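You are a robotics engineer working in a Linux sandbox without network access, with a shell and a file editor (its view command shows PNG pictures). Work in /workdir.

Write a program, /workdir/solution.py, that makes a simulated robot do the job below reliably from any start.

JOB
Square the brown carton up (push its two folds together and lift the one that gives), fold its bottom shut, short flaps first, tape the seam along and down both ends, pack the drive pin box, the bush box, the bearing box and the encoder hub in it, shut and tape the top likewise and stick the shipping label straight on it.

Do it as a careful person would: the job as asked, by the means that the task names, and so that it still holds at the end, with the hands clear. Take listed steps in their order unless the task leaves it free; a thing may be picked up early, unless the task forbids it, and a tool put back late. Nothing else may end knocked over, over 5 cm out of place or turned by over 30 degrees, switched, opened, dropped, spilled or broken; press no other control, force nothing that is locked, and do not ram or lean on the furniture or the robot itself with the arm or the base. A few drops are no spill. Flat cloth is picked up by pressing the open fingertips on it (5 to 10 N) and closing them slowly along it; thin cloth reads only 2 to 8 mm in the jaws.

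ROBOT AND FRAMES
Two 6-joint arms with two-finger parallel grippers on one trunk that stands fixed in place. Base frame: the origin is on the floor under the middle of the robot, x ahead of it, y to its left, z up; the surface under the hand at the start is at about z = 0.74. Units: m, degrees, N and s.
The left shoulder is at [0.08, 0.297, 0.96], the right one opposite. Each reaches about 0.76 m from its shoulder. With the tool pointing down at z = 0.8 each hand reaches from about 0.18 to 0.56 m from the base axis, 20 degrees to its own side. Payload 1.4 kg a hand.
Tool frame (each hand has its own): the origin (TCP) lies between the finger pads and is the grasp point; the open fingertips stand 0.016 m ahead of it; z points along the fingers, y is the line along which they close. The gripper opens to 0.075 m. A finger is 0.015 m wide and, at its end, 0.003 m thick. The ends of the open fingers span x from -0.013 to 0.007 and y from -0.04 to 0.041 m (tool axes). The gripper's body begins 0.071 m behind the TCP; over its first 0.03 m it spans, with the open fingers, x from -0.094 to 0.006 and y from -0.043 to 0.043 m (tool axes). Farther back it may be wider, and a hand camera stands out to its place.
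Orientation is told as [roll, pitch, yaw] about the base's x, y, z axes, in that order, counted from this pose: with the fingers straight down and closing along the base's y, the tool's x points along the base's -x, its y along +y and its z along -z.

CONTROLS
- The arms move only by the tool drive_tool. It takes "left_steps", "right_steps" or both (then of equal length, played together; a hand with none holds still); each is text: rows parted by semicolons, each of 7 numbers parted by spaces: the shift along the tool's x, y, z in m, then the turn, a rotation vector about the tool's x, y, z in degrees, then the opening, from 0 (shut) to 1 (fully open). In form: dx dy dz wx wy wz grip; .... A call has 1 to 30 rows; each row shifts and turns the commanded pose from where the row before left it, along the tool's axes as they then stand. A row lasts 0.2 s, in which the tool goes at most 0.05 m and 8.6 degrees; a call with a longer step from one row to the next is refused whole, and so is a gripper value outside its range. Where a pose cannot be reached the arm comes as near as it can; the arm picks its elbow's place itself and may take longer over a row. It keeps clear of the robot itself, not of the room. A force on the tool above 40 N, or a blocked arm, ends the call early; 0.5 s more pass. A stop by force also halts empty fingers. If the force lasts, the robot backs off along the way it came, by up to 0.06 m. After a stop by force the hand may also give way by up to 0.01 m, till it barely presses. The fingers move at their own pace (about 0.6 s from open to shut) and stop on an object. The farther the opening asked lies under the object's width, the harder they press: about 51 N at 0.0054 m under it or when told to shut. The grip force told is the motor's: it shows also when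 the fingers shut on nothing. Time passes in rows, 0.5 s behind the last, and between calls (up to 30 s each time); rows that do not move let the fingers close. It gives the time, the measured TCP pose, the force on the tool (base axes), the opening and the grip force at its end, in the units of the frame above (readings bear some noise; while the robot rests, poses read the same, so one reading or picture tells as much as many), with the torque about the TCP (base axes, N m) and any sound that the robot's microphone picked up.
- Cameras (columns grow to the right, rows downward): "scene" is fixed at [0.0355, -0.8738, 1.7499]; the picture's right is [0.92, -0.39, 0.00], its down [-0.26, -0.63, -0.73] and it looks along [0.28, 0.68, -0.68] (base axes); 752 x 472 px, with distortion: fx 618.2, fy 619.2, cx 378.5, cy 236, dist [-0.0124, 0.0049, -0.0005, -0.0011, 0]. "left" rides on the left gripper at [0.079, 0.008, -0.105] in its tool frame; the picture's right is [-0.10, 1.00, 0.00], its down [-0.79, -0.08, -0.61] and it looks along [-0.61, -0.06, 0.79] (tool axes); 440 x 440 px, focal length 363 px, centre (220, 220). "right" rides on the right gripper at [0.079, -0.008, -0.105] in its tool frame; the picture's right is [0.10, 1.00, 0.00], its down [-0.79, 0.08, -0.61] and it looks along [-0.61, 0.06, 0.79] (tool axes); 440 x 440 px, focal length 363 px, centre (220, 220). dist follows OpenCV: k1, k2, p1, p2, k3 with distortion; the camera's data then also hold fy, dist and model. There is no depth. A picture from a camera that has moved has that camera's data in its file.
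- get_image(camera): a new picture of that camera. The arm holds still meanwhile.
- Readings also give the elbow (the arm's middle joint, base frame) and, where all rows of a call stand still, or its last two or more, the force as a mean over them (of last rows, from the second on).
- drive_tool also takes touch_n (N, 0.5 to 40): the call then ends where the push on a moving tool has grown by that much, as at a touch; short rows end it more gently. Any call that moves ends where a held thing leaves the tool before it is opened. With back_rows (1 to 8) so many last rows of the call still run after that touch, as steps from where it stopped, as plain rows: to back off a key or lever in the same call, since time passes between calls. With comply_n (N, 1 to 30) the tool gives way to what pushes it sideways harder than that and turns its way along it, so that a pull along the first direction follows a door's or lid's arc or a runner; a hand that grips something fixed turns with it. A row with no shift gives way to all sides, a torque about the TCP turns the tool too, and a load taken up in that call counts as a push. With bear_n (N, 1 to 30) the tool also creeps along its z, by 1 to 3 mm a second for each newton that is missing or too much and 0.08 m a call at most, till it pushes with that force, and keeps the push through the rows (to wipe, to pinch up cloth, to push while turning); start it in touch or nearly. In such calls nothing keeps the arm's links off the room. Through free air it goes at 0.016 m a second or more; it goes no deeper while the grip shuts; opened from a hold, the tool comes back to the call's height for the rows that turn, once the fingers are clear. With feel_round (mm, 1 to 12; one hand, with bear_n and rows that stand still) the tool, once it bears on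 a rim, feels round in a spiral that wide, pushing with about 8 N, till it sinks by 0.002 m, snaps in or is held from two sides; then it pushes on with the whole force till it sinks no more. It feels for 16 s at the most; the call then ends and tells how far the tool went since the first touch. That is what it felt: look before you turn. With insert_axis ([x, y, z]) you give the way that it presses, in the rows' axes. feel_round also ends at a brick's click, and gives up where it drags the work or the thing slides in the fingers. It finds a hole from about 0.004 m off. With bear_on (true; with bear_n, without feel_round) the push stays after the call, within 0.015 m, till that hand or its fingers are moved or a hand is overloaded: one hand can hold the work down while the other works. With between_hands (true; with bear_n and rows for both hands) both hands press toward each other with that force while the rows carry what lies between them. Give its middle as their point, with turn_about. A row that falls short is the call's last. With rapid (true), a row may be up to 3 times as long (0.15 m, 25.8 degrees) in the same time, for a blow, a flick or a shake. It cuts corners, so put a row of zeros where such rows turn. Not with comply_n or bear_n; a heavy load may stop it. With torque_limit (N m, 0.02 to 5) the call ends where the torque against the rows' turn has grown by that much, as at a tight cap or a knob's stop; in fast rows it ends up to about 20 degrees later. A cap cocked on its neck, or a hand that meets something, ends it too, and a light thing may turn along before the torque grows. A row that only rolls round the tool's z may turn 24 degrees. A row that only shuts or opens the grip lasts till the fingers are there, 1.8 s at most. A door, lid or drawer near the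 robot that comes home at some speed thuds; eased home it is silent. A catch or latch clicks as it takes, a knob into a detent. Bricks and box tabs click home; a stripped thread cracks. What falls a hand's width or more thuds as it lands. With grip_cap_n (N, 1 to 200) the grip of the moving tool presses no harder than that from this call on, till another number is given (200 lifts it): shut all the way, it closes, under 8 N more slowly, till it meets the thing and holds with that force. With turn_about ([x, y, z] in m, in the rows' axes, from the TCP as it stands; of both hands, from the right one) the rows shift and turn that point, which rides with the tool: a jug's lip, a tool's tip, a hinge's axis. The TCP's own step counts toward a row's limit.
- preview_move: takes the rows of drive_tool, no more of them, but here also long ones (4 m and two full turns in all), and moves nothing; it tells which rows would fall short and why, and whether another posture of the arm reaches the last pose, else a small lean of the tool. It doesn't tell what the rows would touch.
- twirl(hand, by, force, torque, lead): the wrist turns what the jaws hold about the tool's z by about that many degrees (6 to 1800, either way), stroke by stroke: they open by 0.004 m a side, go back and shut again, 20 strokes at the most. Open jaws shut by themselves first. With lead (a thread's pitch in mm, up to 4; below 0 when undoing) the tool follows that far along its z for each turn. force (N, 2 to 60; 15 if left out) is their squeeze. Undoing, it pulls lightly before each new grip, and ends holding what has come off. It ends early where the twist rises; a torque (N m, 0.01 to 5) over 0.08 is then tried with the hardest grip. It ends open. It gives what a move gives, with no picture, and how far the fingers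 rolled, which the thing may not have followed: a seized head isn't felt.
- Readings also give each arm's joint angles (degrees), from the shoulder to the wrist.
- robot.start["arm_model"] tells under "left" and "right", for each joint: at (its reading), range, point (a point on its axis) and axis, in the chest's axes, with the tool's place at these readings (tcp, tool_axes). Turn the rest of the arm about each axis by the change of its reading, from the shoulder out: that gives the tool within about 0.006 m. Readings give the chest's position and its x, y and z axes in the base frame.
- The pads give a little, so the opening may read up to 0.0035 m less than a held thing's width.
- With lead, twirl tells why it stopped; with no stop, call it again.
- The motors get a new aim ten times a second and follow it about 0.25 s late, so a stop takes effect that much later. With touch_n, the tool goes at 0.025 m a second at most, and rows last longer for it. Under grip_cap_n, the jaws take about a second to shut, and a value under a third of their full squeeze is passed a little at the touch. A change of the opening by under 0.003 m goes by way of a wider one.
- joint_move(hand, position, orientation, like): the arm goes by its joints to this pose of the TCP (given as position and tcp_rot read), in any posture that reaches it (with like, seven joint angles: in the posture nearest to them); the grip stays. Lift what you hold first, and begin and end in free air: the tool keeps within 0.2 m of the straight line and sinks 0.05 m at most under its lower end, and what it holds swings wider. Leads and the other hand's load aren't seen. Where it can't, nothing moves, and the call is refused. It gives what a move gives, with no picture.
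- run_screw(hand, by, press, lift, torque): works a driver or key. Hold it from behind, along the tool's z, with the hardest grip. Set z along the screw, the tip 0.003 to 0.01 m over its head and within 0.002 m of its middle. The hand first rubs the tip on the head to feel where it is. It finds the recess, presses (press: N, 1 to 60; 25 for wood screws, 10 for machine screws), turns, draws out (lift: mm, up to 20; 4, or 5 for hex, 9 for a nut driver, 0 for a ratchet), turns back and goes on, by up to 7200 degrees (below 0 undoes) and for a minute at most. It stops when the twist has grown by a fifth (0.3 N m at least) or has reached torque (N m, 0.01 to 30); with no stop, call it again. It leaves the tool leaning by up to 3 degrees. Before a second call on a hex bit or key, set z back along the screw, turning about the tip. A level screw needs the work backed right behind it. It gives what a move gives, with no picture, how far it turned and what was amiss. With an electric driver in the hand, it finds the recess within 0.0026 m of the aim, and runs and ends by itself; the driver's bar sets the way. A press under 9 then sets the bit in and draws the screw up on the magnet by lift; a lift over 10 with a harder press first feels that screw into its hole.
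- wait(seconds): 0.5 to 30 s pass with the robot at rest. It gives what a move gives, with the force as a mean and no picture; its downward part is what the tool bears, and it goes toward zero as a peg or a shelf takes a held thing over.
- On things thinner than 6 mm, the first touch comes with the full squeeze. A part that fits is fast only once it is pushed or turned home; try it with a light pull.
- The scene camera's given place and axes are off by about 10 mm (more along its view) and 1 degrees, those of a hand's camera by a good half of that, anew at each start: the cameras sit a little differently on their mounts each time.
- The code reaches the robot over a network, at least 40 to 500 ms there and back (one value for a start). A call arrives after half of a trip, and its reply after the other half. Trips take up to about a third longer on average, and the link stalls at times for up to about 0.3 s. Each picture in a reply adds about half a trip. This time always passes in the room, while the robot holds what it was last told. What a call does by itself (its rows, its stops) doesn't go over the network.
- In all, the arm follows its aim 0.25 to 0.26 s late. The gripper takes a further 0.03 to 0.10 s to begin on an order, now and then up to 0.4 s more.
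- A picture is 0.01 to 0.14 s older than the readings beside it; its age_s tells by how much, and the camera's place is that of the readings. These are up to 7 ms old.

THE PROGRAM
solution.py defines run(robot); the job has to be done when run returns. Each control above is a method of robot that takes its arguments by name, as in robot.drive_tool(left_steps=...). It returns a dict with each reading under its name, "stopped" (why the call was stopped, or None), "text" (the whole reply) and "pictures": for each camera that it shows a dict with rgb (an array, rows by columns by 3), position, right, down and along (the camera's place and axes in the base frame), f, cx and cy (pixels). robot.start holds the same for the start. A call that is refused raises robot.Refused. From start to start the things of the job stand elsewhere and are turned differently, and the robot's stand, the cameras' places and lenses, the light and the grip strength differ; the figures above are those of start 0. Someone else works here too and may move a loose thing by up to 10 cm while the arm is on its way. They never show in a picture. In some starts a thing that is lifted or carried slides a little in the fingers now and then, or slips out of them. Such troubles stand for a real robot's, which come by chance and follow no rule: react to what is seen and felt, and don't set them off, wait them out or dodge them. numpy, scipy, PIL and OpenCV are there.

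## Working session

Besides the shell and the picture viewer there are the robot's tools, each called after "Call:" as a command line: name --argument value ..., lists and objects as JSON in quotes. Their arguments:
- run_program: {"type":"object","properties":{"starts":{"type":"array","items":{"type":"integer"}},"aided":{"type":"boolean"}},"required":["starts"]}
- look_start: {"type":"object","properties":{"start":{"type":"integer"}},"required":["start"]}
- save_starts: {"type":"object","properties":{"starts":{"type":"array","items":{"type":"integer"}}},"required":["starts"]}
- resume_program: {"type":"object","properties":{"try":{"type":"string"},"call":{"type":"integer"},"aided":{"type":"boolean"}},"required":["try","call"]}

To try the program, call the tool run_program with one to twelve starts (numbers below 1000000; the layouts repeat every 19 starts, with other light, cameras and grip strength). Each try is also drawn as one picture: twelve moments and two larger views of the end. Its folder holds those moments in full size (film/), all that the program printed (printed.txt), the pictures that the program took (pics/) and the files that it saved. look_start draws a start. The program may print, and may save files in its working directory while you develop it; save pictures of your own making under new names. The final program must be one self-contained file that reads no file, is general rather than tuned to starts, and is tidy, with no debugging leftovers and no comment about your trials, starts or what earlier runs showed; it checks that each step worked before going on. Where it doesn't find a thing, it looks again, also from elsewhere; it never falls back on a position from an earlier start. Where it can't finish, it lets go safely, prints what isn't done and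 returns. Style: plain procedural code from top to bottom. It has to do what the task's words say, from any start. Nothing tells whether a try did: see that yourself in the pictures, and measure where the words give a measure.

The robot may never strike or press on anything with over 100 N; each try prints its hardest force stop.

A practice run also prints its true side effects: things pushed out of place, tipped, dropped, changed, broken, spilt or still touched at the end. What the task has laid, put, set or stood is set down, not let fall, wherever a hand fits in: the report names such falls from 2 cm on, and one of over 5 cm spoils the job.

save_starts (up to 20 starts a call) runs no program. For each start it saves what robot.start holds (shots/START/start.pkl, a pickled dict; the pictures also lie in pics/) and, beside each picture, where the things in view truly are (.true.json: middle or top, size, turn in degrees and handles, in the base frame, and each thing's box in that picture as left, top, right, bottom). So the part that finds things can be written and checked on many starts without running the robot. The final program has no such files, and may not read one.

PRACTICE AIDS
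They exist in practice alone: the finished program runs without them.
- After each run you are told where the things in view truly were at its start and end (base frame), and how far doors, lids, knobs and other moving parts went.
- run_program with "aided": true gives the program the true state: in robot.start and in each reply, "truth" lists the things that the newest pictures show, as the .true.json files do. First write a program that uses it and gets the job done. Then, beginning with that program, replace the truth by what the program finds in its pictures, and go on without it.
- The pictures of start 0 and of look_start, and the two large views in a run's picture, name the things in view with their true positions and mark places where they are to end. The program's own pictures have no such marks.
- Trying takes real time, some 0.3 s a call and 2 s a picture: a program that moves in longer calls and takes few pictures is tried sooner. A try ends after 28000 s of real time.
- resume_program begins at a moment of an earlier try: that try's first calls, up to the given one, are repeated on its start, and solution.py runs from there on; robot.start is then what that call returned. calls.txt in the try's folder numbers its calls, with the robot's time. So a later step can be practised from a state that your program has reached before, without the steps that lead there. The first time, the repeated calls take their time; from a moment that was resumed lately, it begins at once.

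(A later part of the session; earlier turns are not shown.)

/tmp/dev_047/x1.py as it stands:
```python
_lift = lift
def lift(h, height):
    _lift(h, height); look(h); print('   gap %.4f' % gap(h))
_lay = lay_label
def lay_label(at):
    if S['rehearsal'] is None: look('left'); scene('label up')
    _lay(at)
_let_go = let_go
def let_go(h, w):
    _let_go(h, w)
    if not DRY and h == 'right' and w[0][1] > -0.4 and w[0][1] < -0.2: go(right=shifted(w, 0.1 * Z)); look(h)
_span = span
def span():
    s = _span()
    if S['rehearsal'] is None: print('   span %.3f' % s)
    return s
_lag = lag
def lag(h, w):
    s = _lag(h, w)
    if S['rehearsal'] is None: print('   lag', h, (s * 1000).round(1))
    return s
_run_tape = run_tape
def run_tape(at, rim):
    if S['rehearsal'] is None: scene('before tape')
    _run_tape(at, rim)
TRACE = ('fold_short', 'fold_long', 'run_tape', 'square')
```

```bash
cd /workdir; cat dev/e_things.py; cat dev/x1.py; cat DD; cat G; cat V
```

```text
# ---------------------------------------------------------------- the things
# A thing's place is (x, y, yaw); its shape is a set of convex pieces for each of its colours.
# The opened carton's place goes on with the angle between its walls and those of its eight flaps.

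PARTS = {'drive pin box': ('green', vec(0.075, 0.042, 0.03)), 'bush box': ('red', vec(0.075, 0.05, 0.03)),
         'bearing box': ('blue', vec(0.052, 0.052, 0.02)), 'encoder hub': ('grey', vec(0.054, 0.054, 0.026))}
BULK = {'flat carton': [(0, -0.085, 0.137, 0.205, 0.014)],                 # middle, half sizes, height
        'lying carton': [(0, 0, 0.14, 0.138, 0.175)], 'standing carton': [(0, 0, 0.092, 0.128, 0.19)],
        'tape gun': [(-0.088, -0.017, 0.064, 0.01, 0.045), (0.037, 0.01, 0.05, 0.05, 0.058), (0.117, -0.035, 0.04, 0.025, 0.055)],
        'label': [(0.026, 0, 0.058, 0.058, 0.075), (-0.045, 0, 0.012, 0.038, 0.076)],
        'leaflet': [(0.016 * i, 0, 0.097 - 0.016 * i, 0.21, 0.066 * (i + 1)) for i in range(4)]}
YAWS = {'flat carton': range(-50, 51, 10), 'tape gun': range(-180, 180, 12),
        'label': range(-60, 61, 15), 'leaflet': range(-20, 21, 10), 'drive pin box': range(0, 180, 20),
        'bush box': range(0, 180, 20), 'bearing box': range(0, 90, 15), 'encoder hub': [0]}
LOOSE = vec(0.03, 0.03, 20)
LYING, INVERTED, LYING_SHUT, UPRIGHT = 90, 180, 270, 360      # how far the carton is tipped from upright
BOTTOM, TOP = slice(4, 8), slice(8, 12)                       # its flaps in its place: left, right and the long ones
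RIM = {INVERTED: TABLE + 0.188, UPRIGHT: TABLE + 0.105}


def placed(at, z=0.0):
    return vec(at[0], at[1], TABLE + z), rz(at[2])


def on(at, relative, z=0.0):
    """A pose given from a thing's place."""
    o, C = placed(at, z)
    return o + C @ relative[0], C @ relative[1]


def flat_shape(at):
    """The flat carton's place is the middle of the long wall that lies on the table."""
    o, C = placed(at)
    pieces = []
    for y0, z0, y1, z1 in ((0.12, 0, -0.12, 0), (-0.12, 0, -0.29, 0.0065), (0.12, 0.004, -0.05, 0.0105), (-0.05, 0.0105, -0.29, 0.0105)):
        for reach, inset in ((0.0505, 0), (0.1367 if z0 == z1 else 0.133, 0.0035)):
            pieces.append(o + np.array([(x, y, z + t) for x in (-reach, reach) for t in (0, 0.0035)
                                        for y, z in ((y0 - inset, z0), (y1 + inset, z1))]) @ C.T)
    return {'brown': pieces}


def carton_frame(at, tipped):
    """The middle between the carton's walls, and its axes: y along the seam, z toward its top."""
    o, C = placed(at, RIM[tipped] - TABLE - 0.0505 if tipped in RIM else 0.088)
    return o, C @ ry(tipped)


def carton_shape(at):
    slant = rz(90 - at[3]) @ X
    walls = [(s * 0.12 * Y, slant, 0.085, s * cross(Z, slant), 0.083) for s in (1, -1)]
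    walls += [(s * 0.085 * slant, Y, 0.12, s * X, 0.086) for s in (1, -1)]
    pieces = [m + CUBE * (0.0018, half + 0.0025, 0.0505) @ np.array([out, t, Z]) + 0.0019 * out for m, t, half, out, _ in walls]
    for end, angles in ((-Z, at[BOTTOM]), (Z, at[TOP])):
        for (m, t, half, out, length), a in zip(walls, np.radians(angles)):
            root = m + 0.0505 * end + 0.003 * (out * np.cos(a) + end * np.sin(a))
            pieces.append(np.array([root + s * (half - 0.0035) * t + r * (end * np.cos(a) - out * np.sin(a))
                                    for s in (-1, 1) for r in (-0.001, length)]))
    o, C = carton_frame(at, S['tipped'])
    if S['tipped'] not in RIM:
        o = o - 0.085 * (1 - slant[0]) * Z
    return {'brown': [o + piece @ C.T for piece in pieces]}


def gun_shape(o, G):
    return {'orange': [drum(o + G @ vec(0.037, 0.0098, 0.001), G, 0.0535, 0.0245)],
            'red': [block(o + G @ vec(-0.088, -0.017, 0), G, (0.0635, 0.01, 0.0155))]}


def size_of(name):
    """After a fall a box may lie on its side, and the hub upside down."""
    size = PARTS[name][1]
    return size[[0, 2, 1]] if S['toppled'].get(name) and name != 'encoder hub' else size


def shape_of(name, at):
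    if name == 'flat carton':
        return flat_shape(at)
    if name == 'carton':
        return carton_shape(np.concatenate([at, S['at'][name][len(at):]]))
    if name == 'tape gun':
        return gun_shape(*placed(at, 0.029))
    if name == 'label':
        return {'white': [block(*placed(at, 0.075), (0.0572, 0.0383, 0.0001))]}
    if name == 'leaflet':
        o, C = placed(at)
        return {'grey': [o + np.array([(x, y, z) for x, z in ((-0.0965, 0), (0.03, 0.265), (0.0965, 0)) for y in (-0.21, 0.21)]) @ C.T]}
    colour, size = PARTS[name][0], size_of(name)
    if name == 'encoder hub':
        flange = 0.022 if S['toppled'].get(name) else 0.004
        return {colour: [drum(*placed(at, flange), 0.027, 0.004), drum(*placed(at, 0.013), 0.0125, 0.013)]}
    return {colour: [block(*placed(at, size[2] / 2), size / 2)]}


def boxes_of(name, at):
    o, C = placed(at)
    if name == 'carton':
        corners = (np.vstack(shape_of(name, at)['brown']) - o) @ C
        return [(o + C @ (corners.max(axis=0) + corners.min(axis=0)) / 2, C, np.ptp(corners, axis=0) / 2)]
    if name in PARTS:
        return [(o + size_of(name)[2] / 2 * Z, C, size_of(name) / 2)]
    return [(o + C @ vec(x, y, height / 2), C, vec(a, b, height / 2)) for x, y, a, b, height in BULK[name]]


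def stuffing(boxes):
    """Balls that fill these boxes."""
    balls = []
    for middle, axes, half in boxes:
        r = min(half.min(), max(0.012, half.max() / 6))
        inner = np.stack(np.meshgrid(*(np.linspace(r - s, s - r, int(s / r + 0.9)) for s in half)), axis=3).reshape(-1, 3)
        balls.append(np.column_stack([middle + inner @ axes.T, np.full(len(inner), r)]))
    return np.vstack(balls)


def inland(p):
    """How far a point lies inside the table's edge."""
    return cv2.pointPolygonTest(S['table top'], (float(p[0]), float(p[1])), True)


def note(name, at):
    S['at'][name] = np.array(at, float)
    S['room'][name] = boxes_of(name, at)


def forget(name):
    S['room'].pop(name, None)


# ---------------------------------------------------------------- finding

SURVEY = {'right': [(38, -6, 86, 68, 76, 91), (47, -9, 151, -8, 78, 93), (-55, 2, 153, 24, 23, 101), (-28, 37, 72, 76, 106, 27),
                    (11, 15, 129, 21, 154, -40), (30, 36, 104, 74, 155, -88), (46, 15, 103, 54, 77, -93),
                    (13, 7, 113, 65, 74, -67), (-42, 17, 115, 66, 56, -1)],
          'left': [(50, 15, 85, 62, 82, 47), (41, -2, 148, -9, 60, 89), (21, 14, 126, 5, 69, 89), (17, 45, 80, 58, 21, 104),
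                   (-24, 17, 136, 69, 29, 95), (-35, 13, 132, 68, 26, 36), (52, -5, 85, 69, 101, -61),
                   (26, 26, 92, 57, 82, -101), (64, 4, 136, 59, 139, -45), (15, -18, 108, 76, 90, 0)]}
HOME = {'left': (vec(0.3, 0.38, 0.98), rpy(0, -10, 20)), 'right': (vec(0.3, -0.5, 0.98), rpy(0, -10, -20))}
ERROR_SPREAD = vec(1, 1.5, 1.5, 2.5, 2.5, 2.5, 12, 10, 8, 1.5, 1.5, 6, 6, 6, 0.6, 0.6, 0.6)


def rest(*hands):
    for h in hands:
        if norm(S['goal'][h][0] - HOME[h][0]) > 0.03:
            travel(**{h: HOME[h]}, opening=None if S['holding'][h] else 1)


def viewpoint(h, target, distance, side):
    """A free pose in which a hand's camera sees a point beyond the fingers, as nearly as may be from a given side."""
    now, boxes, other = ik(h, *S['goal'][h]), obstacles(), other_arm(h)
    for up, nearer, offs in ((0.25, 1, (12, 24)), (0.1, 0.9, (12, 24, 36)), (0.15, 0.8, (15, 30, 45, 60))):
        aim, options = frame(MOUNT[h][1] @ vec(0, -up, 1), x=X), []
        for off, azimuth in [(0, 0)] + [(off, a) for off in offs for a in range(0, 360, 45)]:
            d = frame(side, x=vec(1, 0.03, 0.01)) @ rz(azimuth) @ ry(off) @ Z
            for spin in range(0, 360, 20):
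                R = frame(-d, x=vec(0.03, 1, 0.01)) @ rz(spin) @ aim.T
                p = target + nearer * distance * d - R @ MOUNT[h][0]
                if d[2] > 0.4 and margin(h, p, R) > 6:
                    options.append((off + 0.12 * np.abs(ik(h, p, R) - now).max(), p, R))
        for _, p, R in sorted(options, key=lambda o: o[0]):
            if clearance(h, ik(h, p, R), 1, boxes, other) > 0.025:
                return p, R
    raise Failed('the %s hand finds no place to look from' % h)


def look_at(h, target, distance, side):
    travel(**{h: viewpoint(h, target, distance, side)}, opening=None if S['holding'][h] else 1)
    return look(h)


def sweep(side):
    """Views of the whole table from above."""
    views = []
    for h, ys in (('left', (0.33, 0.18, 0.03, -0.1)), ('right', (-0.1, -0.28, -0.46, -0.64))):
        rest(OTHER[h])
        for y, x in zip(np.repeat(ys, 2), (0.3, 0.52, 0.52, 0.3) * 2):
            try:
                views.append(look_at(h, vec(x, y, TABLE), 0.36, side))
            except Failed as trouble:
                print(trouble)
    return views


def locate(name, views):
    """Fits a thing to these views, first near its last place, then anywhere. True if they bear it out."""
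    def shape_at(at):
        return shape_of(name, at)

    def tried(at, reaches):
        at = np.concatenate([at, S['at'].get(name, at)[len(at):]])
        spread = LOOSE if len(at) == 3 else np.concatenate([LOOSE, [S['leaning']], np.where(at[4:] < 60, 5, 0.001)])
        at = fit(views, shape_at, at, spread, reaches)
        if name == 'carton':
            at = fit(views, shape_at, with_flaps_as_seen(views, at), spread, (8, 4, 3))
        good, bad = agreement(views, shape_at(at))
        if 'carton' in name:
            return good * (1 - misfit(views, shape_at(at)) / 0.07), at
        return good - {'leaflet': 0.3, 'drive pin box': 0.3, 'tape gun': 0.7}.get(name, 2) * bad, at

    def searched():
        mark, at = tried(S['at'][name], (40, 25, 15, 8, 4, 3)) if name in S['at'] else (0, None)
        if mark >= 25 and name not in S['fallen']:
            return mark, at
        places = likely_cartons(views) if name == 'carton' else likely_places(views, shape_at, YAWS[name])
        return max([(mark, at)] + [tried(at, (25, 15, 8, 4, 3)) for at in places], key=lambda t: t[0])

    mark, at = searched()
    if name in S['fallen'] and name in PARTS:
        S['toppled'][name] = not S['toppled'].get(name)
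        other = searched()
        if other[0] > max(25, 1.2 * mark):
            mark, at = other
        else:
            S['toppled'][name] = not S['toppled'][name]
    if mark >= 25:
        note(name, at)
    return mark >= 25


def upper_flaps():
    return BOTTOM if S['tipped'] == INVERTED else TOP


def with_flaps_as_seen(views, at):
    """A flap is taken to be as it was left, unless the views tell otherwise."""
    numbers = np.arange(len(at))
    for i in numbers[upper_flaps()]:
        options = [np.where(numbers == i, angle, at) for angle in (at[i], 0, 25, 50, 100 if i % 4 < 2 else 90)]
        at = options[np.argmin([misfit(views, carton_shape(o)) + 0.005 * (k > 0) for k, o in enumerate(options)])]
    return at


def likely_cartons(views):
    """The places round its last one where the opened carton fits these views best."""
    last = S['at']['carton'][:3]
    corners = np.vstack(shape_of('carton', vec(0, 0, 0))['brown'])
    small = [dict(view, colour=view['colour'][1::4, 1::4], f=view['f'] / 4, centre=(view['centre'] - 1) / 4) for view in views]
    steps = 0.03 * np.arange(-5, 6)
    places = [last + (x, y, yaw) for x in steps for y in steps for yaw in range(-45, 46, 15)]
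    return sorted(places, key=lambda at: misfit(small, {'brown': [corners @ rz(at[2]).T + (*at[:2], 0)]}))[:4]


def find(name):
    """Looks for a thing where it was last, from several sides, and then all over the table."""
    views, middle = [], placed(S['at'][name], 0.02)[0]
    h = 'left' if middle[1] > -0.05 else 'right'
    if norm(S['goal'][OTHER[h]][0] - middle) < 0.3:
        rest(OTHER[h])
    for side, distance in ((Z, 0.3), (vec(-0.5, 0.4, 1), 0.36), (vec(-0.5, -0.4, 1), 0.36)):
        views.append(look_at(h, middle, distance, side))
        if locate(name, views):
            return
    if not locate(name, sweep(vec(-0.2, 0, 1))):
        raise Failed('the %s is not to be seen' % name)


def carton_view(name, h, azimuth):
    middle, C, half = S['room'][name][0]
    side = rz(azimuth) @ X
    if name == 'carton':
        return look_at(h, vec(*middle[:2], TABLE + min(0.12, half[2])), 0.5, side + 0.9 * Z)
    return look_at(h, middle + 0.11 * np.sign(side[1]) * C[:, 1], 0.38, side + 3 * Z)


def locate_carton(name, views):
    """While the carton is being tipped, it may stand either way."""
    for S['tipped'] in S['tippings']:
        if locate(name, views):
            S['tippings'] = [S['tipped']]
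            return True
    return False


def find_carton(name='carton'):
    """Looks at the carton with each hand from its own side, and from more sides if need be."""
    views = []
    for h, azimuth in (('left', 115), ('right', -135), ('left', 150), ('right', -170), ('left', 90)):
        try:
            views.append(carton_view(name, h, azimuth))
        except Failed as trouble:
            print(trouble)
        if len(views) > 1 and locate_carton(name, views):
            return views
    views += sweep(vec(-0.2, 0, 1))
    check(locate_carton(name, views), 'the carton is not to be seen')
    return views


def still_there(name='carton', hands=HANDS):
    """A last look before the hands touch the carton."""
    if S['rehearsal'] is None:
        views = [look(h) for h in hands]
        check(misfit(views, shape_of(name, S['at'][name])) < 0.2, 'the carton is not where it was')


def calibrate(views, places, errors, reaches):
    """Adjusts the errors of both arms and the things' places till all views agree. Gives them and the misfit in pixels."""
    tips = {h: find_tips(h, [v for v in views if v['hand'] == h]) for h in HANDS}
    usual = [solve(vec(x, y, 0.85), rpy(0, 0, 0)) for x, y in ((0.25, -0.15), (0.45, -0.3), (0.25, -0.45))]

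    def shapes(x):
        for h, e in zip(HANDS, x[:34].reshape(2, 17)):
            set_errors(h, e)
        return [shape_of(name, at) for name, at in zip(places, x[34:].reshape(-1, 3))]

    def residuals(x):
        all_shapes = shapes(x)
        r = [misses(v, *c, all_shapes[i], p) for v, found in zip(views, pairs) for c in [camera(v)] for i, p in found]
        for h in HANDS:
            r += [(to_pixels(views[0], TIPS, *MOUNT[h]) - tips[h]).ravel()] * 8
            r += [200 * (SIDE[h] @ fk(h, q + ZERO[h])[0] - chain(q)[0]) for q in usual]
        return np.concatenate(r)

    x = np.concatenate([errors, *places.values()])
    guess = np.concatenate([0 * errors, *places.values()])
    spread = np.concatenate([ERROR_SPREAD] * 2 + [LOOSE] * len(places))
    for reach in reaches:
        all_shapes = shapes(x)
        pairs = [[(i, p) for i, s in enumerate(all_shapes) for p in [pair_up(v, s, reach)] if len(p) > 4] for v in views]
        x = improve(residuals, x, guess, spread, reach / 4)
    shapes(x)
    return x[:34], dict(zip(places, x[34:].reshape(-1, 3)))


def survey():
    """Looks at the table in many postures, calibrates arms and cameras by it, and finds all things."""
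    S.update(at={}, table={}, tippings=[LYING], room={'unknown': [(vec(0.45, 0, TABLE), np.eye(3), vec(0.3, 1, 0.085)),
                                                (vec(0.75, -0.28, 0.87), np.eye(3), vec(0.17, 0.38, 0.15))]})
    views = []
    for h, postures in SURVEY.items():
        rest(OTHER[h])
        for q in postures:
            travel(**{h: fk(h, vec(*q))}, opening=1)
            views.append(look(h))
        S['table'][h] = table_colour(views[-len(postures):])
    for view in views:
        sort_colours(view)
    S['table top'] = table_top(views)
    place = likely_places(views, flat_shape, YAWS['flat carton'])[0]
    errors, places = calibrate(views, {'flat carton': place}, np.zeros(34), (60, 40, 25, 15, 8, 5))
    S['table top'] = table_top(views)
    note('flat carton', places['flat carton'])
    missing = [name for name in (*PARTS, 'tape gun', 'label') if not locate(name, views)]
    errors, places = calibrate(views, S['at'], errors, (8, 5, 3, 3))
    for name, at in places.items():
        note(name, at)
    for h in HANDS:
        S['goal'][h] = pose(h)
        good, bad = agreement([v for v in views if v['hand'] == h], flat_shape(S['at']['flat carton']))
        if good < 150 or bad > 0.12 * good:
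            raise Failed('the views of the %s hand do not agree' % h)
    missing += [] if locate('leaflet', views) else ['leaflet']
    for side in (vec(-0.5, 0.3, 1), vec(-0.1, -0.4, 1)):
        views = sweep(side) if missing else views
        missing = [name for name in missing if not locate(name, views)]
    if missing:
        raise Failed('not to be seen: ' + ', '.join(missing))
    forget('unknown')

_span = span
def span():
    s = _span()
    if S['rehearsal'] is None and not DRY: print('   span %.3f' % s)
    return s
_is_taped = is_taped
def is_taped():
    r = _is_taped(); DRY or print('   taped', r, 'view', len(VIEWS) - 1); return r
_inside = lies_inside
def lies_inside(name):
    r = _inside(name); DRY or print('   inside', name, r, 'view', len(VIEWS) - 1); return r
_shove = shove
def shove(h, name, g):
    print('SHOVE', h, name, S['at'][name]); _shove(h, name, g); print('   to', S['at'][name])
TRACE = ('run_tape', 'square')

def _guard(name):
    f = globals()[name]
    def g(*a):
        try: return f(*a)
        except (Failed, RuntimeError, S['robot'].Refused): raise
        except Exception: print('BUG', traceback.format_exc(limit=-3)); return True
    g.__name__ = name; globals()[name] = g
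for _n in ('is_taped', 'lies_inside', 'label_lies_straight'): _guard(_n)
#!/bin/bash
cd /workdir; echo "$@" | tr ' ' '\n' | xargs -P2 -I{} sh -c './D {} > v/dry{}.txt 2>&1'; for n in "$@"; do grep -v '^END\|^$\|^   ' v/dry$n.txt | cut -c1-250; done
#!/bin/bash
# G run start from-pattern nlines : condensed log
sed -n "/$3/,\$p" /workdir/runs/0$1_start$2/log.txt | sed 's/ top [-0-9,]* F/ F/; s/ (the readings are.*//; s/; the commanded.*//; s/, approached as far as the arm can//; s/^  */ /' | grep -v '^ ck\|^ scene\|^Not done' | cut -c1-${5:-150} | head -${4:-40}
#!/bin/bash
# V run start name|- cols scale pal(0/1/2) k... : views with the noted shape
cd /workdir; OMP_NUM_THREADS=1 timeout 200 python3 - "$@" <<'Q'
exec(open('/workdir/dev/off2.py').read())
run,n,name,cols,sc,pal=sys.argv[1:7]; ims=[]
for k in sys.argv[7:]:
    v=view(int(run),int(n),int(k)); sh=[shape_of(name,S['at'][name])] if name!='-' else []
    if pal!='1': ims.append(draw(v,sh))
    if pal!='0': ims.append(draw(v,[],list(sh[0]) if sh else [],pal=True))
mont(ims,int(cols),float(sc))
Q
```

```bash
cd /workdir; cat dev/d_see.py; cat dev/off2.py; cat dev/dbg2.py; cat D; cat mk.sh
```

```text
# ---------------------------------------------------------------- seeing
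# Colours are told by log(red / green) and log(green / blue), counted from those of the table.

SHADES = [('table', 0, 0), ('table', -0.05, 0.045), ('brown', 0.41, 0.18), ('brown', 0.5, 0.3), ('orange', 0.62, 0.55),
          ('orange', 0.62, 0.85), ('red', 0.85, -0.08), ('red', 1.4, 0), ('blue', 0, -0.55), ('blue', -0.4, -0.75),
          ('green', -0.3, 0.27), ('grey', 0.21, -0.17), ('grey', 0.21, -0.05)]
COLOURS = ['table', 'brown', 'orange', 'red', 'blue', 'green', 'grey', 'dark', 'hand']
TIPS = np.array([(0.0056, -0.039, 0.0166), (0.0056, 0.039, 0.0166)])
CUBE = np.array([(x, y, z) for x in (-1, 1) for y in (-1, 1) for z in (-1, 1)])


def camera(view):
    """Place and axes (right, down, along) of the camera that took a view."""
    h = view['hand']
    p, R = fk(h, view['joints'] + ZERO[h])
    return p + R @ MOUNT[h][0], R @ MOUNT[h][1]


def to_pixels(view, points, eye, axes):
    c = (points - eye) @ axes
    return c[..., :2] / np.maximum(c[..., 2:], 0.01) * view['f'] + view['centre']


def project(view, points):
    return to_pixels(view, points, *camera(view))


def rays(view, pixels):
    return np.column_stack([(pixels - view['centre']) / view['f'], np.ones(len(pixels))])


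def on_level(view, pixels, z):
    """Where the rays through these pixels meet a level plane."""
    eye, axes = camera(view)
    d = rays(view, pixels) @ axes.T
    return eye + d * (z - eye[2]) / np.minimum(d[:, 2:], -0.05)


def fill(image, pixels, value, rim=0):
    hull = cv2.convexHull(np.clip(pixels, -3000, 3000).round().astype(np.int32))
    cv2.fillConvexPoly(image, hull, value)
    if rim:
        cv2.polylines(image, [hull], True, value, 2 * rim)


def chroma(view):
    smooth = cv2.GaussianBlur(view['rgb'].astype(np.float32), (0, 0), 0.8)
    logs = np.log(smooth + 6)
    return logs[..., 0] - logs[..., 1], logs[..., 1] - logs[..., 2], smooth.max(axis=2)


def table_colour(views):
    """The table is what these views show most of among the greenish colours."""
    a, b, light = np.stack([chroma(v) for v in views], axis=1)[:, :, ::4, ::4].reshape(3, -1)
    green = (b - a > 0.2) & (b - a < 0.7) & (light > 50)
    if green.sum() < 2000:
        raise Failed('the table is not to be seen')
    green &= np.abs(a - np.percentile(a[green], 15)) < 0.12
    return [np.median(c[green]) for c in (a, b, light)]


def sort_colours(view):
    """Gives each pixel of a view its colour's number, and its brightness against the table's."""
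    a, b, light = chroma(view)
    a0, b0, usual = S['table'][view['hand']]
    table = (np.hypot(a - a0, b - b0) < 0.08) & (light > 50)
    view['light'] = light / (np.median(light[table]) if table.sum() > 2000 else usual)
    nearest = np.argmin([(a - a0 - sa) ** 2 + (b - b0 - sb) ** 2 for _, sa, sb in SHADES], axis=0)
    colour = np.array([COLOURS.index(s[0]) for s in SHADES], np.uint8)[nearest]
    colour[view['light'] < np.where(colour == COLOURS.index('grey'), 0.6, 0.3)] = COLOURS.index('dark')
    _, patches, stats, _ = cv2.connectedComponentsWithStats((colour == COLOURS.index('brown')).astype(np.uint8), connectivity=4)
    colour[(patches > 0) & (stats[patches, cv2.CC_STAT_AREA] < 1500)] = COLOURS.index('dark')
    jaw = np.vstack([FINGER, FINGER * (1, 0, 1)]) + view['gap'] / 2 * Y
    held = [ball[:3] + CUBE * ball[3] for ball in view['held']]
    for part in (jaw, jaw * (1, -1, 1), CUBE * (0.056, 0.09, 0.012) + (-0.044, 0, -0.078), *held):
        fill(colour, to_pixels(view, part, *MOUNT[view['hand']]), COLOURS.index('hand'), 5)
    view.update(colour=colour, outlines={})


def mask(view, colour):
    if colour == 'white':
        return mask(view, 'grey') & (view['light'] > 1.15)
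    if colour == 'orange':
        return (view['colour'] == COLOURS.index(colour)) | mask(view, 'brown')
    return view['colour'] == COLOURS.index(colour)


def sample(image, pixels, how=cv2.INTER_LINEAR):
    return cv2.remap(image, np.asarray(pixels, np.float32), None, how, borderMode=cv2.BORDER_REPLICATE)


def outline(view, colour):
    """Points (u, v, and the outward normal) where a colour borders on the table; white and brown also stand out against some more."""
    if colour not in view['outlines']:
        outside = mask(view, 'table')
        if colour == 'white':
            outside |= (view['light'] < 1) & ~mask(view, 'hand')
        if colour == 'brown':
            outside |= mask(view, 'grey')
        inside = cv2.morphologyEx(mask(view, colour).astype(np.uint8), cv2.MORPH_OPEN, np.ones((3, 3)))
        contours = cv2.findContours(inside, cv2.RETR_LIST if colour == 'brown' else cv2.RETR_EXTERNAL, cv2.CHAIN_APPROX_NONE)[0]
        p = np.vstack([np.zeros((1, 2))] + [c[::4, 0] for c in contours if len(c) > 30])
        soft = cv2.GaussianBlur(inside.astype(np.float32), (0, 0), 2.5)
        n = -sample(np.dstack(np.gradient(soft)[::-1]), p[None])[0]
        n = n / (np.linalg.norm(n, axis=1, keepdims=True) + 1e-9)
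        along = p[:, None] + np.arange(-3, 6)[:, None] * n[:, None]
        good = sample(outside.astype(np.uint8), along[:, -2:], cv2.INTER_NEAREST).all(axis=1)
        good &= (along > 2).all(axis=(1, 2)) & (along < len(inside) - 3).all(axis=(1, 2))
        profile = sample(view['rgb'].astype(np.float32), along)
        if colour == 'white':
            profile = profile.mean(axis=2, keepdims=True)
        else:
            profile = profile - profile.mean(axis=2, keepdims=True)
        step = profile[:, :1] - profile[:, -1:]
        share = np.clip(((profile - profile[:, -1:]) * step).sum(2) / ((step ** 2).sum(2) + 1e-6), 0, 1)
        view['outlines'][colour] = np.hstack([p + (share.sum(1)[:, None] - 3.5) * n, n])[good]
    return view['outlines'][colour]


def silhouette(view, pieces):
    """Points (u, v, normal) round a set of convex pieces as a view shows them, and the two corners that each lies between."""
    eye, axes = camera(view)
    found, hulls, first = [np.zeros((0, 7))], [], 0
    for k, piece in enumerate(pieces):
        if ((piece - eye) @ axes[:, 2]).min() > 0.02:
            uv = to_pixels(view, piece, eye, axes)
            a = cv2.convexHull(uv.astype(np.float32), returnPoints=False)[:, 0]
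            b = np.roll(a, -1)
            length = np.linalg.norm(uv[b] - uv[a], axis=1) + 1e-9
            normal = (uv[b] - uv[a])[:, ::-1] * (1, -1) / length[:, None]
            count = np.clip(length / 4, 1, 200).astype(int)
            i = np.repeat(np.arange(len(a)), count)
            t = (np.arange(len(i)) - np.repeat(np.cumsum(count) - count, count) + 0.5) / count[i]
            found.append(np.column_stack([uv[a[i]] + t[:, None] * (uv[b] - uv[a])[i], normal[i], first + a[i], first + b[i], 0 * i + k]))
            hulls.append((k, normal, (uv[a] * normal).sum(1)))
        first += len(piece)
    found = np.vstack(found)
    found = found[(np.abs(found[:, :2] - view['centre']) < 300).all(axis=1)]
    for k, normal, reach in hulls:
        found = found[(found[:, 6] == k) | ((found[:, :2] @ normal.T - reach).max(axis=1) > -0.5)]
    return found


def pair_up(view, shape, reach):
    """For the seen outline points within reach of a shape's: their rays, and the numbers of the corners of their edge."""
    pairs, first = [np.zeros((0, 5))], 0
    for colour, pieces in shape.items():
        seen = outline(view, colour)
        model = silhouette(view, pieces) if len(seen) else []
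        if len(model):
            d = cdist(seen[:, :2], model[:, :2]) + 1000 * (seen[:, 2:] @ model[:, 2:4].T < 0.8)
            pairs.append(np.hstack([rays(view, seen[:, :2]), first + model[d.argmin(axis=1), 4:6]])[d.min(axis=1) < reach])
        first += sum(len(piece) for piece in pieces)
    return np.vstack(pairs)


def misses(view, eye, axes, shape, pairs):
    """Pixels by which paired outline points miss their edges."""
    corners = (np.vstack([piece for pieces in shape.values() for piece in pieces]) - eye) @ axes
    lines = np.cross(corners[pairs[:, 3].astype(int)], corners[pairs[:, 4].astype(int)])
    return view['f'] * (lines * pairs[:, :3]).sum(1) / (np.hypot(lines[:, 0], lines[:, 1]) + 1e-12)


def improve(residuals, x, guess, spread, scale):
    """One robust Gauss-Newton step; 'guess' and 'spread' tell what was known before."""
    r = residuals(x)
    J = np.column_stack([(residuals(x + 1e-3 * d) - r) / 1e-3 for d in np.diag(spread)])
    w = 1 / (1 + (r / scale) ** 2) / (4 + scale ** 2)
    return x - spread * np.linalg.solve((J.T * w) @ J + np.eye(len(x)), (J.T * w) @ r + (x - guess) / spread)


def block(middle, axes, half):
    return middle + CUBE * half @ axes.T


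def drum(middle, axes, radius, half):
    a = np.radians(np.arange(0, 360, 15))
    return middle + np.array([(radius * np.cos(t), radius * np.sin(t), z) for t in a for z in (-half, half)]) @ axes.T


def find_tips(h, views):
    """Pixels of the two open fingertips."""
    bright = cv2.resize(np.max([v['light'] for v in views], axis=0), None, fx=4, fy=4)
    seen = []
    for u, v in to_pixels(views[0], TIPS, *MOUNT[h]):
        left, top = max(0, int(4 * (u - 60))), int(4 * (v - 60))
        patch = bright[top:top + 560, left:left + 480]
        dark = patch < (np.percentile(patch, 5) + np.percentile(patch[:200], 30)) / 2
        _, parts, stats, _ = cv2.connectedComponentsWithStats(dark.astype(np.uint8))
        rows, columns = np.nonzero(parts == 1 + stats[1:, cv2.CC_STAT_AREA].argmax())
        seen.append(vec(left + columns[rows < rows.min() + 12].mean() + 0.5, top + rows.min()) / 4 - 0.5)
    return np.array(seen)


def look(h):
    pause()
    picture = S['robot'].get_image(camera=h)['pictures'][h]
    view = dict(hand=h, rgb=np.asarray(picture['rgb']), f=picture['f'], centre=vec(picture['cx'], picture['cy']) - 0.5,
                gap=gap(h), joints=bent_joints(h), held=S['held'][h])
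    if h in S['table']:
        sort_colours(view)
    return view


def fit(views, shape_at, guess, spread, reaches=(40, 20, 10, 5, 3)):
    """The numbers for which a shape lies best on the outlines seen."""
    x, cameras = guess, [camera(v) for v in views]
    for reach in reaches:
        pairs = [pair_up(v, shape_at(x), reach) for v in views]

        def residuals(y):
            shape = shape_at(y)
            return np.concatenate([misses(v, *c, shape, p) for v, c, p in zip(views, cameras, pairs)])

        x = improve(residuals, x, guess, spread, reach / 4)
    return x


def cover(view, pieces):
    image, (eye, axes) = np.zeros_like(view['colour']), camera(view)
    for piece in pieces:
        fill(image, to_pixels(view, piece, eye, axes), 1)
    return image


def agreement(views, shape):
    """How many points of a shape's outline the views bear out (in the direction with the fewest), and how many they gainsay."""
    good = bad = 0
    for view in views:
        normals = [np.zeros((1, 2))]
        for colour, pieces in shape.items():
            s, covered = silhouette(view, pieces), cover(view, pieces)
            s = s[(np.abs(s[:, :2] - view['centre']) < 212).all(axis=1)]
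            (u0, v0), (u1, v1) = ((s[:, :2] + d * s[:, 2:4]).round().astype(int).T for d in (-4, 4))
            own, table, edge = mask(view, colour), mask(view, 'table'), covered[v0, u0] > covered[v1, u1]
            normals.append(s[edge & own[v0, u0] & ~own[v1, u1] & ~mask(view, 'hand')[v1, u1], 2:4])
            bad += (edge & (table[v0, u0] | own[v0, u0] & own[v1, u1])).sum()
        normals = np.vstack(normals)
        good += 2 * np.linalg.eigvalsh(normals.T @ normals)[0]
    return good, bad


def misfit(views, shape):
    """The pixels that tell against a brown shape, as a share of all that it covers or that have its colour."""
    wrong, counted = 0, 2000
    for view in views:
        covered = cover(view, shape['brown'])
        away = cv2.distanceTransform(1 - covered, cv2.DIST_L1, 3)
        bare = (cv2.erode(covered, np.ones((5, 5))) > 0) & (mask(view, 'table') | mask(view, 'grey') & (S['label'] == 'on the feeder'))
        own = mask(view, 'brown') & (away < 80)
        wrong += bare.sum() + (own & (away > 3)).sum()
        counted += bare.sum() + own.sum()
    return wrong / counted


CELL = 0.005
GRID = np.stack(np.meshgrid(np.arange(0.05, 1.0, CELL), np.arange(-0.95, 0.7, CELL)), axis=2)


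def from_above(views, colour, z):
    """For each cell of the grid at a height, the share of the views that show a colour there."""
    shown, seen = 0, 0.01
    for view in views:
        pixels = project(view, np.dstack([GRID, np.full(GRID.shape[:2], z)]))
        free = sample(mask(view, 'hand').astype(np.float32), pixels) < 0.5
        free &= (np.abs(pixels - view['centre']) < 218).all(axis=2)
        shown, seen = shown + free * sample(mask(view, colour).astype(np.float32), pixels), seen + free
    return (shown / (seen + 0.3)).astype(np.float32)


def table_top(views):
    """The outline of the table top."""
    top = cv2.morphologyEx((from_above(views, 'table', TABLE) > 0.4).astype(np.uint8), cv2.MORPH_OPEN, np.ones((7, 7)))
    return cv2.convexHull(GRID[top > 0].astype(np.float32))


def likely_places(views, shape_at, yaws, count=3):
    """The places (x, y, yaw) where the views, taken from above, look most like a shape."""
    maps, scores, within_table = {}, [], np.zeros(GRID.shape[:2], np.float32)
    fill(within_table, (S['table top'][:, 0] - GRID[0, 0]) / CELL, 1)
    for yaw in yaws:
        score = 0
        for colour, pieces in shape_at(vec(0, 0, yaw)).items():
            corners = np.vstack(pieces)
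            if colour not in maps:
                level = corners[:, 2].mean() if np.ptp(corners[:, 2]) < 0.08 else TABLE
                maps[colour] = [within_table * from_above(views, c, level) for c in (colour, 'table')]
            own, table = maps[colour]
            half = int(np.abs(corners[:, :2]).max() / CELL) + 8
            inner = np.zeros((2 * half + 1,) * 2, np.uint8)
            fill(inner, corners[:, :2] / CELL + half, 1)
            ring = cv2.dilate(inner, np.ones((13, 13))) - cv2.dilate(inner, np.ones((5, 5)))
            within = cv2.filter2D(own - 0.2 * table, -1, inner / inner.sum())
            score = score + within * (1 + cv2.filter2D(table - own, -1, ring / ring.sum()))
        scores.append(score)
    best, places = np.max(scores, axis=0), []
    for _ in range(count):
        cell = np.unravel_index(best.argmax(), best.shape)
        places.append(vec(*GRID[cell], yaws[np.argmax([s[cell] for s in scores])]))
        best[np.linalg.norm(GRID - GRID[cell], axis=2) < 0.04] = -9
    return places
import os,sys,pickle,traceback,time
os.makedirs('/workdir/runs_dry/t',exist_ok=True); os.chdir('/workdir/runs_dry/t')
for f in ('a_arm','b_room','d_see','e_things','f_hold','g_carton','h_job','vz'): exec(compile(open('/workdir/dev/%s.py'%f).read(),f,'exec'))
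np.set_printoptions(precision=3, suppress=True, linewidth=200)
class _R: start=pickle.load(open('/workdir/shots/16/start.pkl','rb'))
def lay(n):
    begin(_R); th,S['table top']=pickle.load(open('/workdir/v/lay%d.pkl'%n,'rb')); S['at']={}
    for k,v in th.items(): note(k,v)
def why(action,*a,boxes=None,k=5):
    global imagine
    old=imagine; out=[]
    def im(paths,grips):
        loc=[f.name+':%d'%f.lineno for f in traceback.extract_stack() if f.filename in('g_carton','f_hold') and f.name not in('roll','<lambda>','dabs')]
        for h,path in paths.items():
            for w in path:
                q=ik(h,*w[:2]); fr=margin(h,*w[:2])
                if q is None: out.append((-9,loc[-1:],h,'unreach')); continue
                hand,arm=body(h,q,grips[h]); j=np.argmin(np.minimum(q-LIMITS[:,0],LIMITS[:,1]-q))
                out.append((round(fr/10,2),loc[-1:],h,'J%d=%.0f z%.2f'%(j+1,q[j],w[0][2]))); out.append((round(own_gap(hand,arm)/.012,2),loc[-1:],h,'self'))
                for n in boxes or ('leaflet','label'): out.append((round(box_gap(np.vstack([hand,arm[:10]]),S['room'][n])/.012,2),loc[-1:],h,n))
            S['goal'][h], S['grip'][h] = path[-1][:2], grips[h]
    imagine=im; rehearse(action,*a); imagine=old; seen=set(); r=[]
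    for o in sorted(out,key=lambda o:o[0]):
        key=(str(o[1]),o[2],o[3][:2])
        if key not in seen and o[0]<1: seen.add(key); r.append('%s %s %s %s'%(o[0],o[1][0] if o[1] else '',o[2][0],o[3]))
    return ' | '.join(r[:k])
def view(run,n,k):
    v,st=pickle.load(open(glob.glob('/workdir/runs/%03d_start%d/views/%03d.pkl'%(run,n,k))[0],'rb'))
    S.update(st['S']); ZERO.update(st['ZERO']); FOOT.update(st['FOOT']); MOUNT.update(st['MOUNT'])
    v.setdefault('held',[]); [S.setdefault(*kv) for kv in dict(toppled={},fallen=set(),packed=set(),label='on the feeder').items()]
    if v['hand'] in S['table']: sort_colours(v)
    return v
PAL=np.array([(60,120,80),(200,150,90),(255,130,0),(255,0,0),(0,0,255),(0,255,0),(220,220,220),(0,0,0),(90,0,90)],np.uint8)
def draw(v,shapes=(),cols=(),k=2,pal=False):
    im=cv2.resize(PAL[v['colour']] if pal else v['rgb'].astype(np.uint8),None,fx=k,fy=k,interpolation=cv2.INTER_CUBIC)
    for c in cols:
        for p in outline(v,c): cv2.circle(im,tuple(((p[:2]+.5)*k-.5).round().astype(int)),2,(255,0,255),-1)
    for s in shapes:
        for c,pieces in s.items():
            for p in silhouette(v,pieces): cv2.circle(im,tuple(((p[:2]+.5)*k-.5).round().astype(int)),1,(255,255,0),-1)
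    cv2.putText(im,str(v['n']),(4,30),0,1,(0,255,255),2)
    return im
import builtins, pickle, threading, os, time, glob, traceback
np.set_printoptions(precision=3, suppress=True, linewidth=200)
LOG = open('log.txt', 'w'); DRY = 'runs_dry' in os.getcwd(); TR = {}; NEW = {}; VIEWS = []
def print(*a, **k):
    if DRY and 'not to be made out there' in str(a[0]): return
    builtins.print(*a, **k, file=LOG, flush=True)
WATCH = 3600
def _dog():
    t0 = time.time()
    while time.time() - t0 < WATCH: threading.Event().wait(2)
    print('WATCHDOG'); os._exit(3)
threading.Thread(target=_dog, daemon=True).start()
class Tap:
    def __init__(s, robot): s.r = robot; s.n = 0; s.start = robot.start; s.Refused = robot.Refused
    def __getattr__(s, k):
        f = getattr(s.r, k)
        def g(*a, **kw):
            s.n += 1; r = f(*a, **kw)
            if not DRY and (r.get('time_s', 0) > 1900 or r.get('time_s', 0) > S.get('since', 0) + 520): raise RuntimeError('too long')
            if k == 'get_image':
                NEW.clear(); NEW.update({t['name'].replace('brown carton ', ''): t for t in r.get('truth') or []}); TR.update(NEW)
            ex = [l for l in r['text'].split('\n') if l and not l.startswith(('stops so far', 'left_', 'right_', 'chest', 'time_s', 'left joints', 'right joints'))]
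            if ex and k != 'get_image': print('  >> call', s.n, where(), ' | '.join(ex)[:160])
            return r
        return g
def where():
    return [f.name + ':%d' % f.lineno for f in traceback.extract_stack() if f.name not in ('drive', 'go', 'both', 'check_clear', 'g', 'where', 'travel', 'roll', 'look', 'grip', 'pause', '<lambda>') and 'solution' in f.filename][-1]
def angles():
    f = lambda n: '%.0f' % (TR[n]['now'] + 0.0) if n in TR else '?'
    return 'wall %s bot %s top %s' % (f('left wall'), *(','.join(f(w + ' %s flap' % e) for w in ('left', 'right', 'front', 'back')) for e in ('bottom', 'top')))
def scene(tag=''):
    if not DRY and S['rehearsal'] is None: S['robot'].get_image(camera='scene'); print('   scene', tag, angles())
def check_clear(paths, grips):
    worst = {}
    for k in range(len(list(paths.values())[0])):
        Q = {h: ik(h, *(paths[h][k] if h in paths else S['goal'][h])[:2]) for h in HANDS}
        if any(q is None for q in Q.values()): continue
        B = {h: body(h, Q[h], (grips or {}).get(h, S['grip'][h])) for h in HANDS}; A = {h: np.vstack(B[h]) for h in HANDS}
        g = {'arms': ball_gap(A['left'], A['right']) - 0.012}
        for h in paths:
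            g[h + ' self'] = own_gap(*B[h]) - 0.003
            g[h + ' table'] = (A[h][:, 2] - A[h][:, 3]).min() - TABLE + 0.005
            for n, boxes in S['room'].items():
                if 'carton' not in n and not (n == 'label' and 'peel' in where()): g[h + ' ' + n] = box_gap(A[h], boxes)
        for n, v in g.items():
            if v < worst.get(n, 0): worst[n] = v
    if worst: print('HIT', where(), {n: int(v * 1000) for n, v in worst.items()})
_drive = drive
def drive(paths, *a, **k):
    if S['rehearsal'] is None:
        for h, ps in paths.items():
            m = [margin(h, *p[:2]) for p in ps]
            if min(m) < 3: print('MARGIN', where(), h, ik(h, *ps[int(np.argmin(m))][:2]))
        if DRY: check_clear(paths, a[0] if a else k.get('grips'))
    _drive(paths, *a, **k)
    if S['rehearsal'] is None and not DRY and any(f.name in TRACE for f in traceback.extract_stack()) and not any(f.name in ('travel', 'meet_creases') for f in traceback.extract_stack()):
        now = ()
        print('     ', where(), 'c%d' % S['robot'].n, *now, 'F', *(np.round(S['reply'][h + '_ft_force']).astype(int).tolist() for h in HANDS))
TRACE = ()
_look = look
def look(h):
    if DRY: return dict(hand=h, rgb=np.zeros((440, 440, 3), np.uint8), colour=np.zeros((440, 440), np.uint8), light=np.ones((440, 440)), f=363, centre=vec(220, 220), joints=joints(h))
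    v = _look(h); v['n'] = len(VIEWS); VIEWS.append(1); os.makedirs('views', exist_ok=True)
    pickle.dump((dict({k: v[k] for k in ('hand', 'rgb', 'f', 'centre', 'gap', 'joints', 'n', 'held')}, truth=dict(NEW), t=S['reply']['time_s'], at=where()), state()), open('views/%03d.pkl' % v['n'], 'wb'))
    return v
def state():
    return dict(S={k: v for k, v in S.items() if k not in ('robot', 'zone', 'reply')}, ZERO=ZERO, FOOT=FOOT, MOUNT=MOUNT)
def true_place(name):
    k, a = {'flat carton': ('brown carton', 90), 'carton': ('brown carton', 90), 'tape gun': ('red tape gun', 0), 'label': ('shipping label', 90)}.get(name, (name, 0))
    if k not in TR: return None
    c = TR[k]['centre']
    if name == 'carton' and 'left wall' in TR and 'right wall' in TR: c = (np.array(TR['left wall']['centre']) + TR['right wall']['centre']) / 2
    return vec(c[0], c[1], TR[k]['yaw'] + a)
_locate = locate
def locate(name, views):
    if DRY: return True
    before = S['at'].get(name); ok = _locate(name, views); at = S['at'].get(name); t = true_place(name)
    if before is not None:
        print('   see', name, [v['n'] for v in views][:6], 'ok' if ok else 'NO', at[:3], 'moved (%.0f,%.0f,%.0f)' % tuple((at - before)[:3] * (1000, 1000, 1)), '' if t is None else 'err (%.0f,%.0f,%.0f)' % (*(at[:2] - t[:2]) * 1000, wrap(at[2] - t[2], 90) * ('hub' not in name)),
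              '%d/%d' % agreement(views, shape_of(name, at)), '%.3f' % misfit(views, shape_of(name, at)) if 'carton' in name else '', *((at[3:].round().astype(int).tolist(), angles()) if name == 'carton' else ()))
    return ok
def still_there(name='carton', hands=HANDS):
    if S['rehearsal'] is None and not DRY:
        views = [look(h) for h in hands]; t = true_place(name); at = S['at'][name]
        print('   still', [v['n'] for v in views], '%.3f' % misfit(views, shape_of(name, at)), 'err (%.0f,%.0f,%.0f)' % (*(at[:2] - t[:2]) * 1000, wrap(at[2] - t[2], 90)))
        check(misfit(views, shape_of(name, at)) < 0.2, 'the carton is not where it was')
_check = check
def check(holds, trouble):
    if DRY and not trouble.startswith('no ') and 'cannot' not in trouble: return
    _check(holds, trouble)
_plan = plan
def plan():
    t = time.process_time(); _plan(); print('PLAN %.0fs' % (time.process_time() - t), *('%s %s' % (k, S[k]) for k in ('work', 'aside', 'spot', 'park')), 'flat', S['at']['flat carton'], 'clear', [n for n in PARTS if in_the_way(n, S['at'][n])])
if DRY:
    def survey():
        th, S['table top'] = pickle.load(open('/workdir/v/lay%s.pkl' % os.environ['LAY'], 'rb')); S['at'] = {}; S['tippings'] = [LYING]
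        for k, v in th.items(): note(k, v)
    JOB[0] = ('find', survey)
_attempt = attempt
def attempt(step, *a, **k):
    top = any(step is j[1] and tuple(a) == tuple(j[2:]) for j in JOB) and 'mend' not in k
    if top and S.get('skip', 0) > 0: S['skip'] -= 1; return
    print('==', step.__name__, *a, 't%.0f cpu%.0f call %d' % (S['reply']['time_s'], time.process_time(), S['robot'].n))
    if DRY: k['tries'] = 1
    if top: S['since'] = S['reply']['time_s']
    r = _attempt(step, *a, **k)
    if top and not DRY:
        S['done'] = S.get('done', 0) + 1; pause()
        pickle.dump(dict(state(), zone=S.get('zone'), TR=TR, n=S['robot'].n, t=S['reply']['time_s'], p=S['reply']['right_position']), open('ck_%02d.pkl' % S['done'], 'wb')); print('   ck', S['done'], 'call', S['robot'].n)
    if top and S.get('done', 0) >= STOP: raise Failed('stop')
    return r
STOP = 99
_begin = begin
def begin(robot):
    _begin(Tap(robot))
    if robot.start['time_s'] > 0.01:
        ds = [(pickle.load(open(f, 'rb')), f) for f in sorted(glob.glob('../*/ck_[0-9]*.pkl'), key=os.path.getmtime, reverse=True)]
        d, f = min(ds, key=lambda d: round(abs(d[0]['t'] - robot.start['time_s']) + 100 * norm(np.subtract(d[0]['p'], robot.start['right_position'])), 2))
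        S.update(d['S'], zone=d['zone'], skip=d['S']['done']); TR.update(d['TR']); ZERO.update(d['ZERO']); FOOT.update(d['FOOT']); MOUNT.update(d['MOUNT']); S['robot'].n = d['n']; print('RESUME', f, d['t'], robot.start['time_s'])
_run = run
def run(robot):
    try: _run(robot)
    except Exception: print(traceback.format_exc(limit=-5))
    print('END t%.0f cpu%.0f' % (S['reply']['time_s'], time.process_time()))
#!/bin/bash
cd /workdir; OMP_NUM_THREADS=1 timeout 300 python3 dry.py "$@"
#!/bin/bash
cd /workdir; cat "$@" > solution.py; python3 -c "import ast;ast.parse(open('solution.py').read())"
```

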